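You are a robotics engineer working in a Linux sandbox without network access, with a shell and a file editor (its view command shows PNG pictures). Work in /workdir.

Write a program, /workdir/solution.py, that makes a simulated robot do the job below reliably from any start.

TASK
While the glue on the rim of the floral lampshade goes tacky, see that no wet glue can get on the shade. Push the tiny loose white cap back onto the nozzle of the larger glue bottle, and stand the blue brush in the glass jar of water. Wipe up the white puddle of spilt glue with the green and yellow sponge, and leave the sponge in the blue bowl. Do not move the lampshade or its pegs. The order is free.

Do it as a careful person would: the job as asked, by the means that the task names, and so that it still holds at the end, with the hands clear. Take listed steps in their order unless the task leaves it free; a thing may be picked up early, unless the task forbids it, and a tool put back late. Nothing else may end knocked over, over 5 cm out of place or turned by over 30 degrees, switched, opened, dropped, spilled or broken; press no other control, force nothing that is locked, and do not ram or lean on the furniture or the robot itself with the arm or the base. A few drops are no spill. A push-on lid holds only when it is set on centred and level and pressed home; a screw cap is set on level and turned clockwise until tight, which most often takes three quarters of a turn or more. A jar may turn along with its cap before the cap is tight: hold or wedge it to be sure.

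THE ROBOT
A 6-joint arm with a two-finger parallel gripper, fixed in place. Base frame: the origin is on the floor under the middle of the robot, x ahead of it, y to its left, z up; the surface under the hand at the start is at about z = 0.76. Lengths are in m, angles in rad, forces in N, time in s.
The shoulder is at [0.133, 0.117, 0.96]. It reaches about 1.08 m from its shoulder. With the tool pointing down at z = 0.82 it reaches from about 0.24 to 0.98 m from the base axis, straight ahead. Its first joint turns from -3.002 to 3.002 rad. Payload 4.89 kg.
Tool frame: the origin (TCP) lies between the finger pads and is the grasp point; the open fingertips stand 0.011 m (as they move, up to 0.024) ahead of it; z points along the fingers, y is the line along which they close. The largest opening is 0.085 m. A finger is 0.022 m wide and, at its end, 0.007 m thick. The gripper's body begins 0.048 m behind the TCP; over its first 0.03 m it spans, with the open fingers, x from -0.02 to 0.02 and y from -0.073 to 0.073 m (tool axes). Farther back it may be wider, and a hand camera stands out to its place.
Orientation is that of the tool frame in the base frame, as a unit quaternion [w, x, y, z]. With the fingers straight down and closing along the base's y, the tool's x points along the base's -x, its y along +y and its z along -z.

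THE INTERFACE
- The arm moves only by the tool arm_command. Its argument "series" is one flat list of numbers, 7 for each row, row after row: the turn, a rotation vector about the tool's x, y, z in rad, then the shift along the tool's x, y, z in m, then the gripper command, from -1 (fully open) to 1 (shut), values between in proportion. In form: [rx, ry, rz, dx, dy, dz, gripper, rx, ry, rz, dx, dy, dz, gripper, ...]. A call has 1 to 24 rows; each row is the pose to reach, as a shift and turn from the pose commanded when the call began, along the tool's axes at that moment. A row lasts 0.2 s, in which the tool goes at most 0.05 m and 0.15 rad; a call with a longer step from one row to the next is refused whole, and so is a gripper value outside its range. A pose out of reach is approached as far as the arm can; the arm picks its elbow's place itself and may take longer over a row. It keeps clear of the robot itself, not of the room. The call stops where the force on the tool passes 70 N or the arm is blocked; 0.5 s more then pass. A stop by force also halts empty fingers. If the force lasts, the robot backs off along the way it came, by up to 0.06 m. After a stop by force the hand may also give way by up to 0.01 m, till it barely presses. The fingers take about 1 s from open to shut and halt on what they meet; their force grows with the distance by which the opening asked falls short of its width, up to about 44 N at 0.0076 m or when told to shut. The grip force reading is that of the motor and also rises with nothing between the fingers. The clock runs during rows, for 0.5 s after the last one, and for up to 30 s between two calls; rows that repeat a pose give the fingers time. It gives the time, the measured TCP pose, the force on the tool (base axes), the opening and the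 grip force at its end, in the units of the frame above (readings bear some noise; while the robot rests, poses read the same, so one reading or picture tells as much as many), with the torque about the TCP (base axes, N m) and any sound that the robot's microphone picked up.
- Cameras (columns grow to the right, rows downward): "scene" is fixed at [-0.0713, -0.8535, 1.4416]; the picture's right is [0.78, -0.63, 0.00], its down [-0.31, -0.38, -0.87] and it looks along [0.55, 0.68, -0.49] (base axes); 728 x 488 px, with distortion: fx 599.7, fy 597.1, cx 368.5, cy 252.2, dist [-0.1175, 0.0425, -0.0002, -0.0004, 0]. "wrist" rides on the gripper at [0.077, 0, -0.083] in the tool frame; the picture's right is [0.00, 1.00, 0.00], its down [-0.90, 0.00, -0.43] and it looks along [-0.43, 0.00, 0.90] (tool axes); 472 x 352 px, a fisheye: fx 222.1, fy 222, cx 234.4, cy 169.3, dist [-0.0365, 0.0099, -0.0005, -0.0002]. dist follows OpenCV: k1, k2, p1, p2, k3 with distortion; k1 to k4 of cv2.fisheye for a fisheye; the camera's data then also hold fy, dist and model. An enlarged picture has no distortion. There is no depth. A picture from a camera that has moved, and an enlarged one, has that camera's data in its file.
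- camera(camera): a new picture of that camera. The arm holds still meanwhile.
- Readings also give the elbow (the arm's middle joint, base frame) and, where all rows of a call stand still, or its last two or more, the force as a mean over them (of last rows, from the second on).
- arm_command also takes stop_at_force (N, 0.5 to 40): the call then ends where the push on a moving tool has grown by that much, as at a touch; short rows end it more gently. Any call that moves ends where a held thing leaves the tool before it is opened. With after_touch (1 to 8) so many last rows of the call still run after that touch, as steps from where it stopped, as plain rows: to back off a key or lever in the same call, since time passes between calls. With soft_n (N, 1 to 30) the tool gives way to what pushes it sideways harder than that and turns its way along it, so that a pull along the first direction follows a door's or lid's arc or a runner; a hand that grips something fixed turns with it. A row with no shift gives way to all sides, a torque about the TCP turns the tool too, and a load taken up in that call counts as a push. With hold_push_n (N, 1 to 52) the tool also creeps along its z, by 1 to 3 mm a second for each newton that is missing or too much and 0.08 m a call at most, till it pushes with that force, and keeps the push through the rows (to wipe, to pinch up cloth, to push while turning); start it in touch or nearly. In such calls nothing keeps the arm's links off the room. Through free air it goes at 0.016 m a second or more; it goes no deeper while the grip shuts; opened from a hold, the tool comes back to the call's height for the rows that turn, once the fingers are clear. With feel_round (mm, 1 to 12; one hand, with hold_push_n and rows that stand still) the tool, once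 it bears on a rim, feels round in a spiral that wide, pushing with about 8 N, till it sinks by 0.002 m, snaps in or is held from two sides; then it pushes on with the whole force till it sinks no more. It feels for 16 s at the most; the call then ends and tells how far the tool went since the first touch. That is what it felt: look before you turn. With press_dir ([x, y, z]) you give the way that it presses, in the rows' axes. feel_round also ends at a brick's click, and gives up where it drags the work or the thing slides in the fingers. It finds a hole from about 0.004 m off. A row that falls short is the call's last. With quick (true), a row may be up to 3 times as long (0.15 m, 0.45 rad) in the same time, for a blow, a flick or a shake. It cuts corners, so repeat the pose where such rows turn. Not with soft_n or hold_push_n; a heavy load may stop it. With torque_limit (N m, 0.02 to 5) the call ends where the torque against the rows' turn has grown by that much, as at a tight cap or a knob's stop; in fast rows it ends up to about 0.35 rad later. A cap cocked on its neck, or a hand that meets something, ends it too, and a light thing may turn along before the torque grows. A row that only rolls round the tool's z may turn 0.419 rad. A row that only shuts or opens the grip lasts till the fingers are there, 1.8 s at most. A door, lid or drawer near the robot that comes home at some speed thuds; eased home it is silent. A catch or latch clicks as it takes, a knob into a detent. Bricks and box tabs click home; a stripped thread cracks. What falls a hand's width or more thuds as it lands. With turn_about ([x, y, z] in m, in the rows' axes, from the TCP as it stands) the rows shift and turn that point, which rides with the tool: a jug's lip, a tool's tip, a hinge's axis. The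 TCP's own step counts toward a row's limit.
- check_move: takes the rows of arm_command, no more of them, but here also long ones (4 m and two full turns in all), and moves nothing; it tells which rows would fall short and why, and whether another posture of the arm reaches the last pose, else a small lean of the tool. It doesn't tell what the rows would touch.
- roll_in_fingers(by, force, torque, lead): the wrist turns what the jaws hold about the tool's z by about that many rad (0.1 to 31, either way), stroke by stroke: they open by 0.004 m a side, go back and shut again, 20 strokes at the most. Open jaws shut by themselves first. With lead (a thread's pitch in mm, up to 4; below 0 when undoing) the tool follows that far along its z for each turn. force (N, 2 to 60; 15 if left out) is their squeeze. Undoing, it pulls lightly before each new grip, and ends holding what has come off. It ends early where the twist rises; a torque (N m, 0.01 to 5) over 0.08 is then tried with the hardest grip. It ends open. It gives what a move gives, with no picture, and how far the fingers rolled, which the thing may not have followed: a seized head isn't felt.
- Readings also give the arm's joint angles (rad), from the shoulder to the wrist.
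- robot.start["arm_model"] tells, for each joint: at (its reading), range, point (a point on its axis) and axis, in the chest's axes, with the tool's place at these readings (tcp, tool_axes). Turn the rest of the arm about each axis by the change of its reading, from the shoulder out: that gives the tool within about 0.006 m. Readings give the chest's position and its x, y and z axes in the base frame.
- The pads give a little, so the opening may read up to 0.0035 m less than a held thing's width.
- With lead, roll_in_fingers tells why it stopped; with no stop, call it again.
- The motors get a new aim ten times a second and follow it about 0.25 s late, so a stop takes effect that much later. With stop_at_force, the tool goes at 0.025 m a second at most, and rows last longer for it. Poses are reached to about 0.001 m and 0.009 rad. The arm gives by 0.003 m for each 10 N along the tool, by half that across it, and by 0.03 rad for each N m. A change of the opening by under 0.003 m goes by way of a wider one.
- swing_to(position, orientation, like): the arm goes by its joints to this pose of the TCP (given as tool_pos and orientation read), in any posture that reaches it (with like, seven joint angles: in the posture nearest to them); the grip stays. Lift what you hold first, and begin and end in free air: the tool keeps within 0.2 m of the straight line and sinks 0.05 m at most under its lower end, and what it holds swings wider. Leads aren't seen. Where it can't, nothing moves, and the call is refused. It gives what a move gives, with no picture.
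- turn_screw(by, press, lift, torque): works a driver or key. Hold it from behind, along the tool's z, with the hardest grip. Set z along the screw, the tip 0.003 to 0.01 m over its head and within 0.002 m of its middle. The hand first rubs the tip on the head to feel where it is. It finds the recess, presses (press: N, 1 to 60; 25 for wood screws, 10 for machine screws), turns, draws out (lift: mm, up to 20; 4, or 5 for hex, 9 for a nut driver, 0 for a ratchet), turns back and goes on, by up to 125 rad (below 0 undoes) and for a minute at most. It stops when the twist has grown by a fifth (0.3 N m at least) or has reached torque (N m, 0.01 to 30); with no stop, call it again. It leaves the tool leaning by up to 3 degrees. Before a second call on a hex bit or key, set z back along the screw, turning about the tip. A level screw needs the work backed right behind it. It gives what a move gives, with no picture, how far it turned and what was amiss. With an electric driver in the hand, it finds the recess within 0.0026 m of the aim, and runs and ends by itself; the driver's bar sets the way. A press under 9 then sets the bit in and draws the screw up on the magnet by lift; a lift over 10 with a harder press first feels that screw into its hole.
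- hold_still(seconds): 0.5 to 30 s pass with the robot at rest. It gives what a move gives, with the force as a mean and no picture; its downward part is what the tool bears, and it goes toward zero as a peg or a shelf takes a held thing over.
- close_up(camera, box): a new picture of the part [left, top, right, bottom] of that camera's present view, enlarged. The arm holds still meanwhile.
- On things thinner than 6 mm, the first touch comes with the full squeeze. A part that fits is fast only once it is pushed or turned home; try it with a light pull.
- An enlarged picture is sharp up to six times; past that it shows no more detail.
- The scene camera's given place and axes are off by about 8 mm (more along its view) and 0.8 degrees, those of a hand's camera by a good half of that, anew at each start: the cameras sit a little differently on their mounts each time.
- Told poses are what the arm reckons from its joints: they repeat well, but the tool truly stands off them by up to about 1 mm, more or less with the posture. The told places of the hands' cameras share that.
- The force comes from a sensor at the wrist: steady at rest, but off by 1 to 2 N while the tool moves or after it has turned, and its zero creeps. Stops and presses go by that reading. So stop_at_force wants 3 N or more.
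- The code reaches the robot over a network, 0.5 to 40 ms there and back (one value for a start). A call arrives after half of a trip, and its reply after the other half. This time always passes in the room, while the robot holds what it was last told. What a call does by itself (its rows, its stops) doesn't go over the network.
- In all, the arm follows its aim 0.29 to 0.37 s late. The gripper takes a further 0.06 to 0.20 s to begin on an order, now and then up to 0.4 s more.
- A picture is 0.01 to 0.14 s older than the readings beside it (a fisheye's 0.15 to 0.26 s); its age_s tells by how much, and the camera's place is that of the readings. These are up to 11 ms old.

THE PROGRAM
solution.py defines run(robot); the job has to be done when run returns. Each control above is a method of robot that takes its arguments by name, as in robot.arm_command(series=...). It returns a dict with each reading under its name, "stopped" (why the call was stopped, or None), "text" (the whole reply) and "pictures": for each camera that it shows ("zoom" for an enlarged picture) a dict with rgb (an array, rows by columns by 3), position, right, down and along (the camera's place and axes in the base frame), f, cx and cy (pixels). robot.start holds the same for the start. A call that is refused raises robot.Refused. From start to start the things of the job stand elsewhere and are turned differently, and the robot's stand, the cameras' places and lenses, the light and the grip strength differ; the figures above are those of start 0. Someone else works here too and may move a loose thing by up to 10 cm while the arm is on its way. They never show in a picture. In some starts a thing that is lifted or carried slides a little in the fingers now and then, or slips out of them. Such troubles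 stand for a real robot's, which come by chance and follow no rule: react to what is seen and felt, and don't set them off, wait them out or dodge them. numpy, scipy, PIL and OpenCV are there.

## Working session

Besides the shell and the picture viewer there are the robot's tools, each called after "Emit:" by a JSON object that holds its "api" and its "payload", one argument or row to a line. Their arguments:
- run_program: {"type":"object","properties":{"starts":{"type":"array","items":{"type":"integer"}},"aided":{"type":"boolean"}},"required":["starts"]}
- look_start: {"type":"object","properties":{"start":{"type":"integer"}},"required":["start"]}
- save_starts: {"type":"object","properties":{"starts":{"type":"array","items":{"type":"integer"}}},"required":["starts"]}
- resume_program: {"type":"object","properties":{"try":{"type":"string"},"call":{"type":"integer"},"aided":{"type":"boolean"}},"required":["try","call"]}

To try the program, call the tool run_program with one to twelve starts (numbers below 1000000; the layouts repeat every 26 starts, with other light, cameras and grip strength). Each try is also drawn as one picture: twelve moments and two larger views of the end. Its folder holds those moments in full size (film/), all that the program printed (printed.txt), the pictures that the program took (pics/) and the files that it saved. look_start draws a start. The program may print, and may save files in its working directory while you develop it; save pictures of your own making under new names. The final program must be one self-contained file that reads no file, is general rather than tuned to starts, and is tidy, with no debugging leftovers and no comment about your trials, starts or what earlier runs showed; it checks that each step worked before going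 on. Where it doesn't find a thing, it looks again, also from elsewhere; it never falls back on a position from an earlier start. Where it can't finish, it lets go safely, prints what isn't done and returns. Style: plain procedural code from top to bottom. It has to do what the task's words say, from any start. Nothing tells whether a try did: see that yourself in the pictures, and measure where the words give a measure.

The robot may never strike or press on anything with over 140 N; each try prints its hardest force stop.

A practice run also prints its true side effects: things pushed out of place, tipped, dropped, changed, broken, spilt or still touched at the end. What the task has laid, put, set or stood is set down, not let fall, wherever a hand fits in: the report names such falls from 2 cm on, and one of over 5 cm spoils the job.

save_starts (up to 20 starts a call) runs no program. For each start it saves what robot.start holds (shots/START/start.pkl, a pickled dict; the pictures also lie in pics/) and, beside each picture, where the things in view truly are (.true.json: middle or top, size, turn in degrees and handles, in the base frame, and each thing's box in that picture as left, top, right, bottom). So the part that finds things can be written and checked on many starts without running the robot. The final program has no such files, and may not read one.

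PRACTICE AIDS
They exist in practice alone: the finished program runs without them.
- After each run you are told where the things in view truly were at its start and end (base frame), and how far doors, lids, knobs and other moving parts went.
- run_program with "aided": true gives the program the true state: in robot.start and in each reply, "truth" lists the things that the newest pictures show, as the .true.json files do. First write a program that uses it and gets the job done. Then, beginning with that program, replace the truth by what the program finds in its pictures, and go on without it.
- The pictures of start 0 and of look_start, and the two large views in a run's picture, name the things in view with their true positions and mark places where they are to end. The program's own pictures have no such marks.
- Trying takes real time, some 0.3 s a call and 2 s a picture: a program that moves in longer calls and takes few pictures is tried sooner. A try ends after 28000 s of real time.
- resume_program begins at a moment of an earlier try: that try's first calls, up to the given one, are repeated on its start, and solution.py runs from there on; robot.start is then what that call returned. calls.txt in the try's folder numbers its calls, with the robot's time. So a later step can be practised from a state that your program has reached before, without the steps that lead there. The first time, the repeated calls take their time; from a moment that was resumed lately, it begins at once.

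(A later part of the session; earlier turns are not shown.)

View /tmp/z450.png

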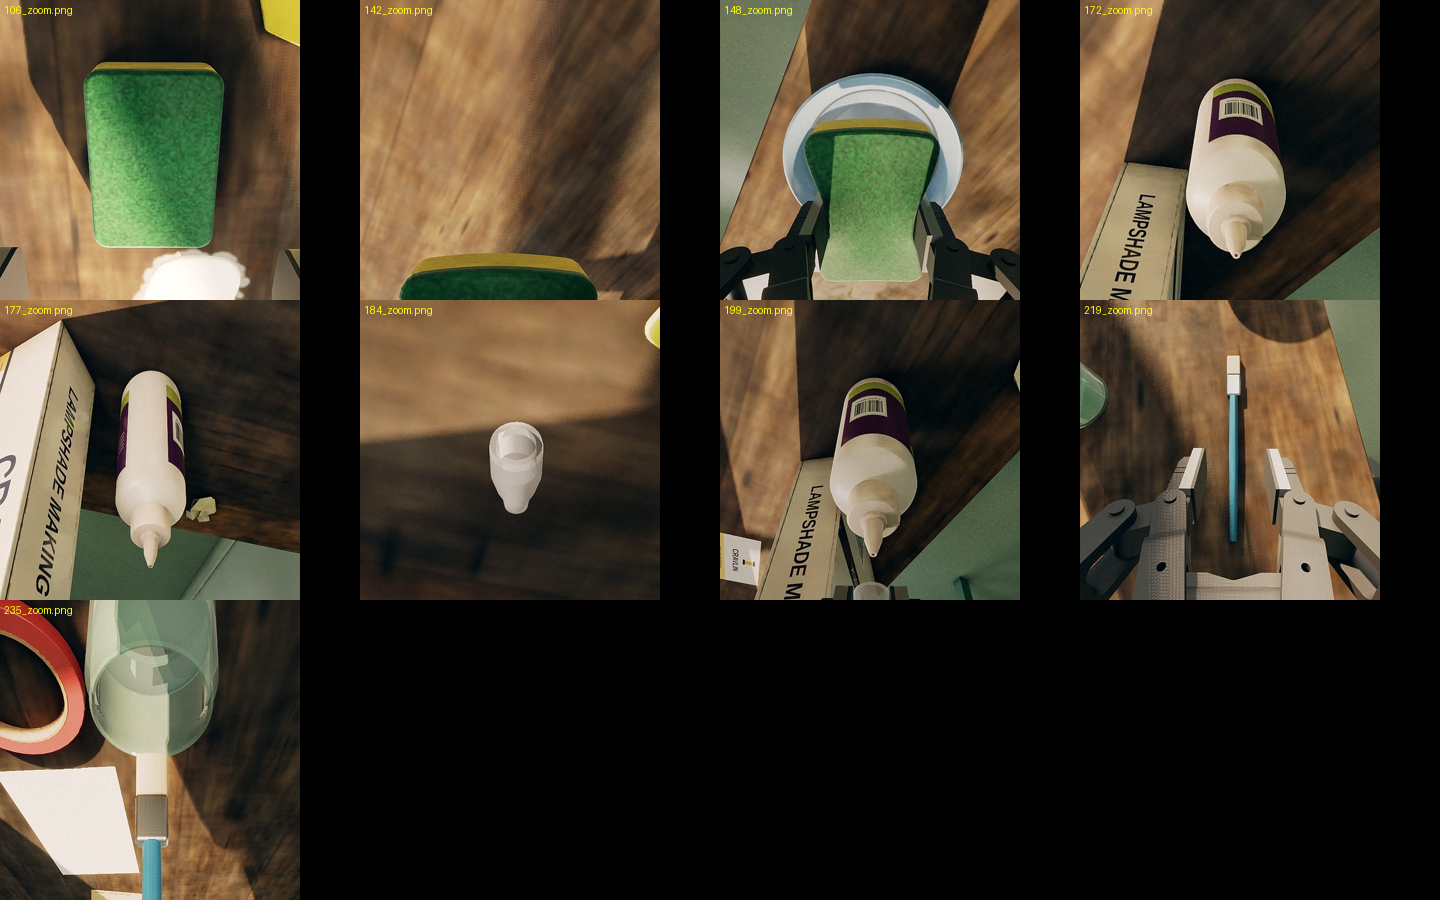

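View /workdir/runs/054_start453/film.png

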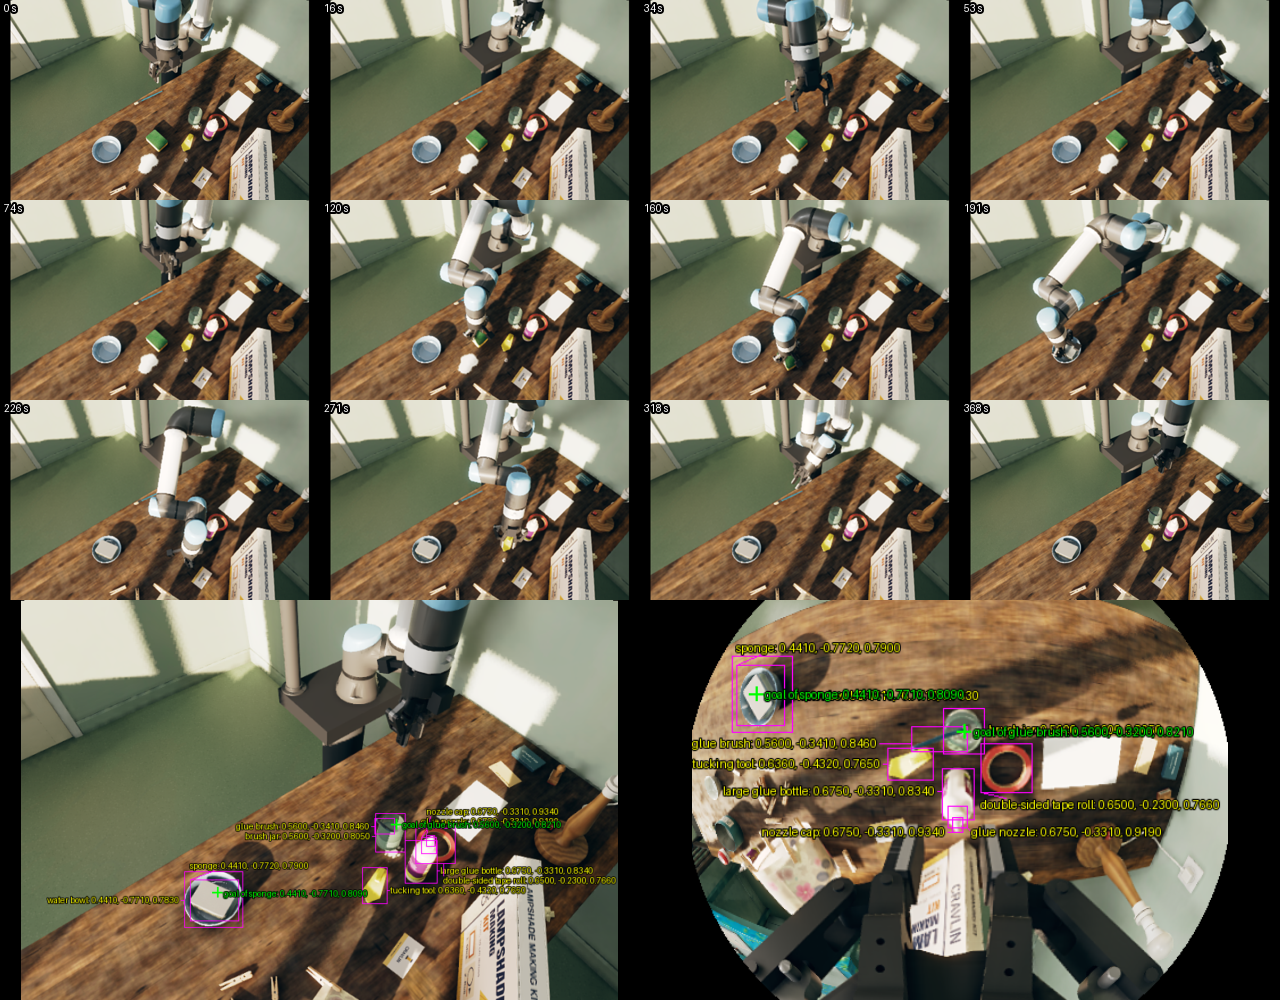

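View /workdir/runs/054_start456/film.png

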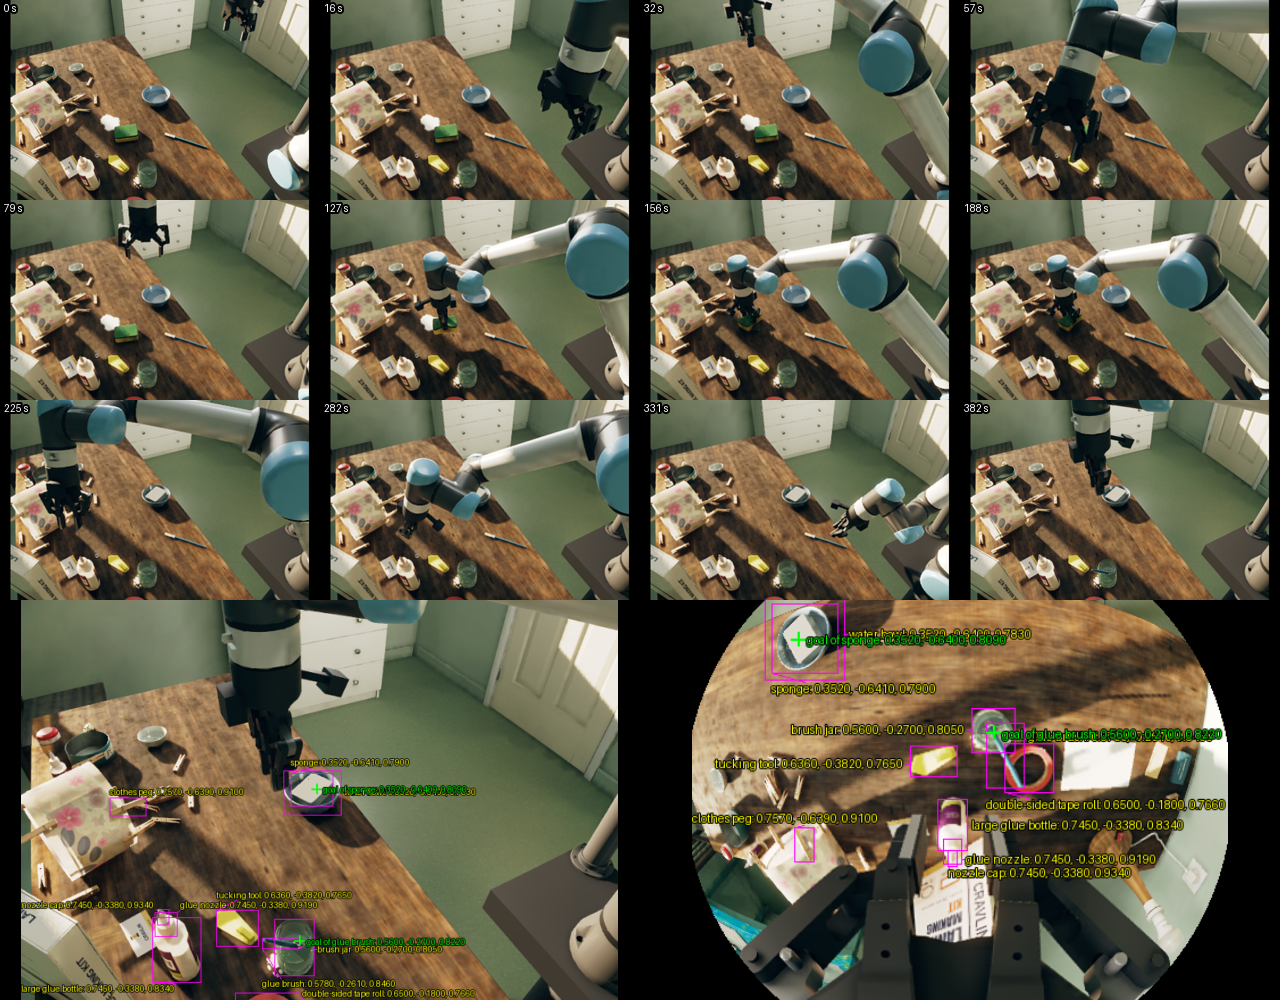

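```bash
cd /workdir; python3 - <<'E'
from PIL import Image, ImageDraw
import os
R='/workdir/runs/054_start'
S=Image.new('RGB',(4*360,3*330))
rows=[[R+'453/pics/'+n for n in ('183_zoom.png','190_wrist.png','203_zoom.png','239_zoom.png')],
      [R+'456/pics/'+n for n in ('184_zoom.png','191_wrist.png','204_zoom.png','241_zoom.png')]]
for j,r in enumerate(rows):
    for i,f in enumerate(r):
        im=Image.open(f).convert('RGB'); im.thumbnail((360,330)); ImageDraw.Draw(im).text((4,4),f[-22:],fill='yellow'); S.paste(im,(360*i,330*j))
for i,n in enumerate(('00_0s.png','11_325s.png')):
    im=Image.open(R+'450/film/'+n).convert('RGB'); w,h=im.size
    x=w*(.2+.7*(914-728)/364); y=h*(.3+.7*(440-244)/244)
    c=im.crop((int(x-36),int(y-36),int(x+36),int(y+30))).resize((360,330),Image.LANCZOS)
    ImageDraw.Draw(c).text((4,4),'450 '+n,fill='yellow'); S.paste(c,(360*i,660))
for i,n in enumerate(('257_wrist.png','261_wrist.png')):
    im=Image.open(R+'450/pics/'+n).convert('RGB'); im.thumbnail((360,330)); S.paste(im,(720+360*i,660))
S.save('/tmp/slips.png')
E
```

```text
(no output)
```

View /tmp/slips.png

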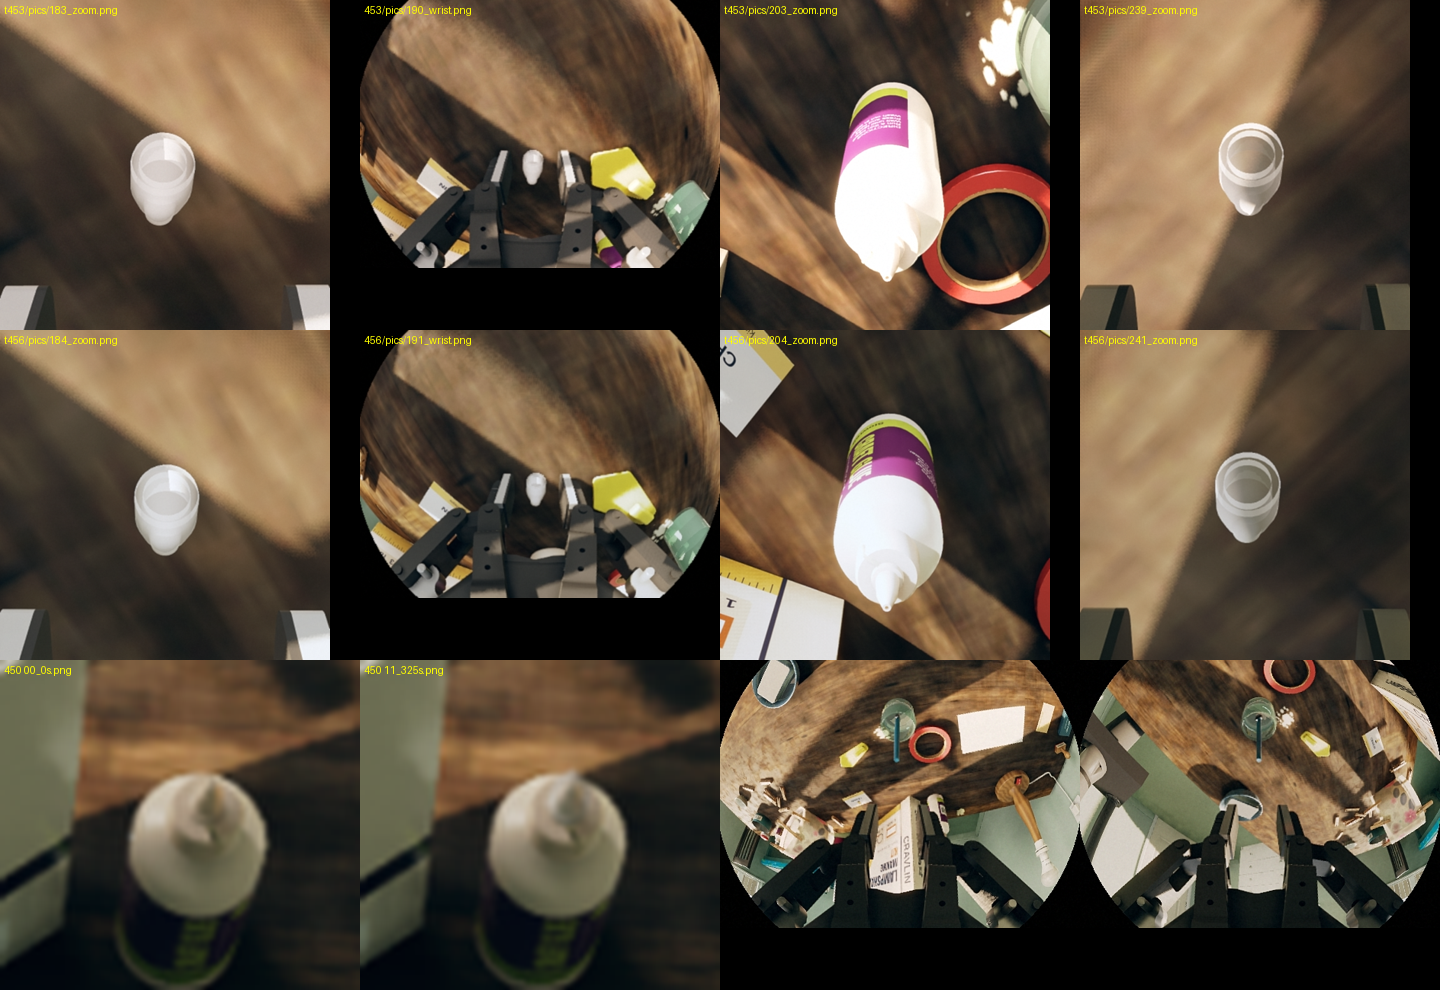

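View /workdir/runs/054_start450/film.png

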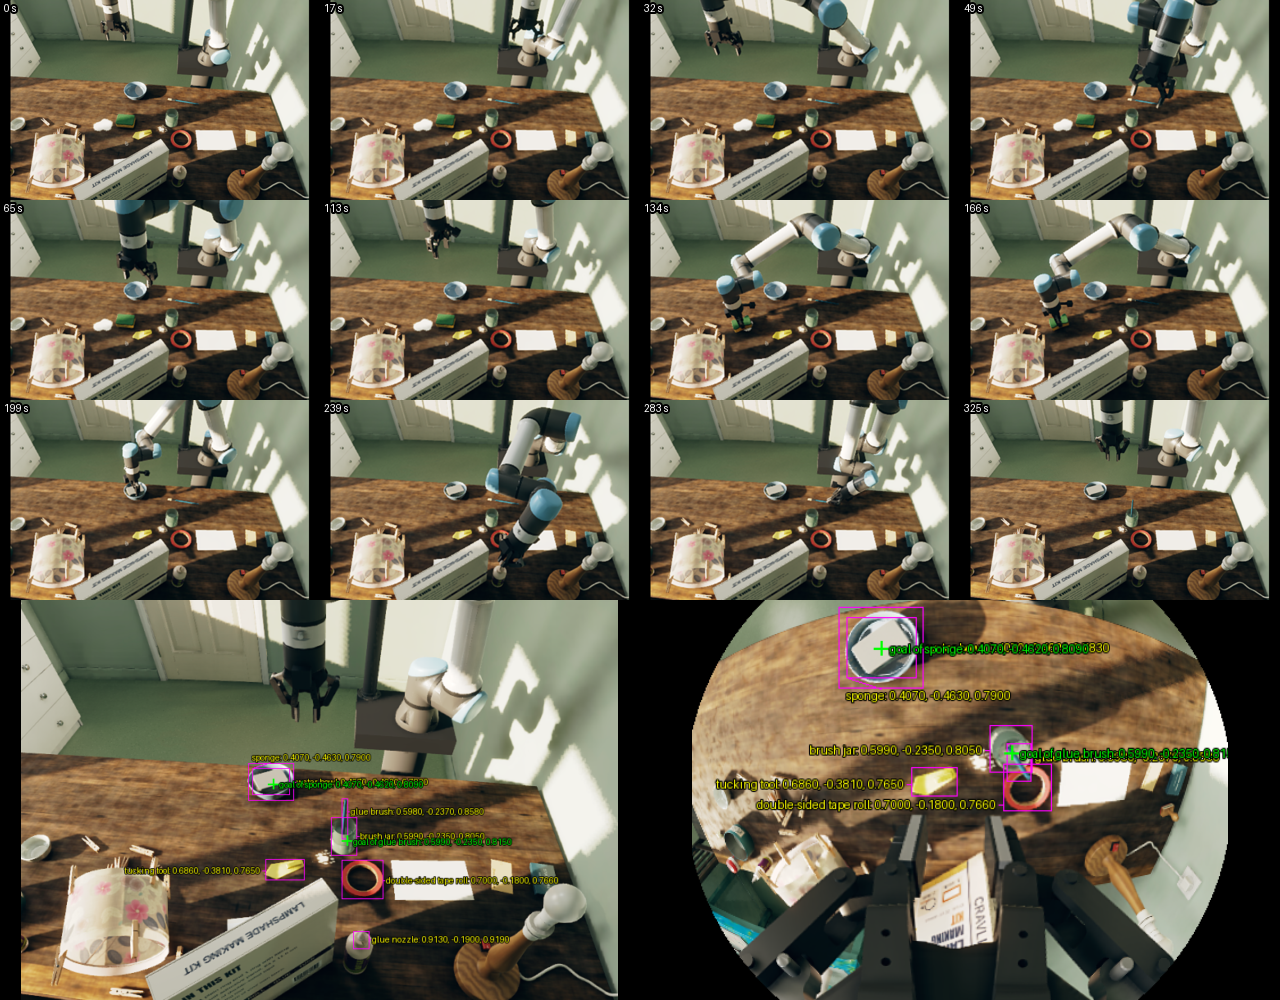

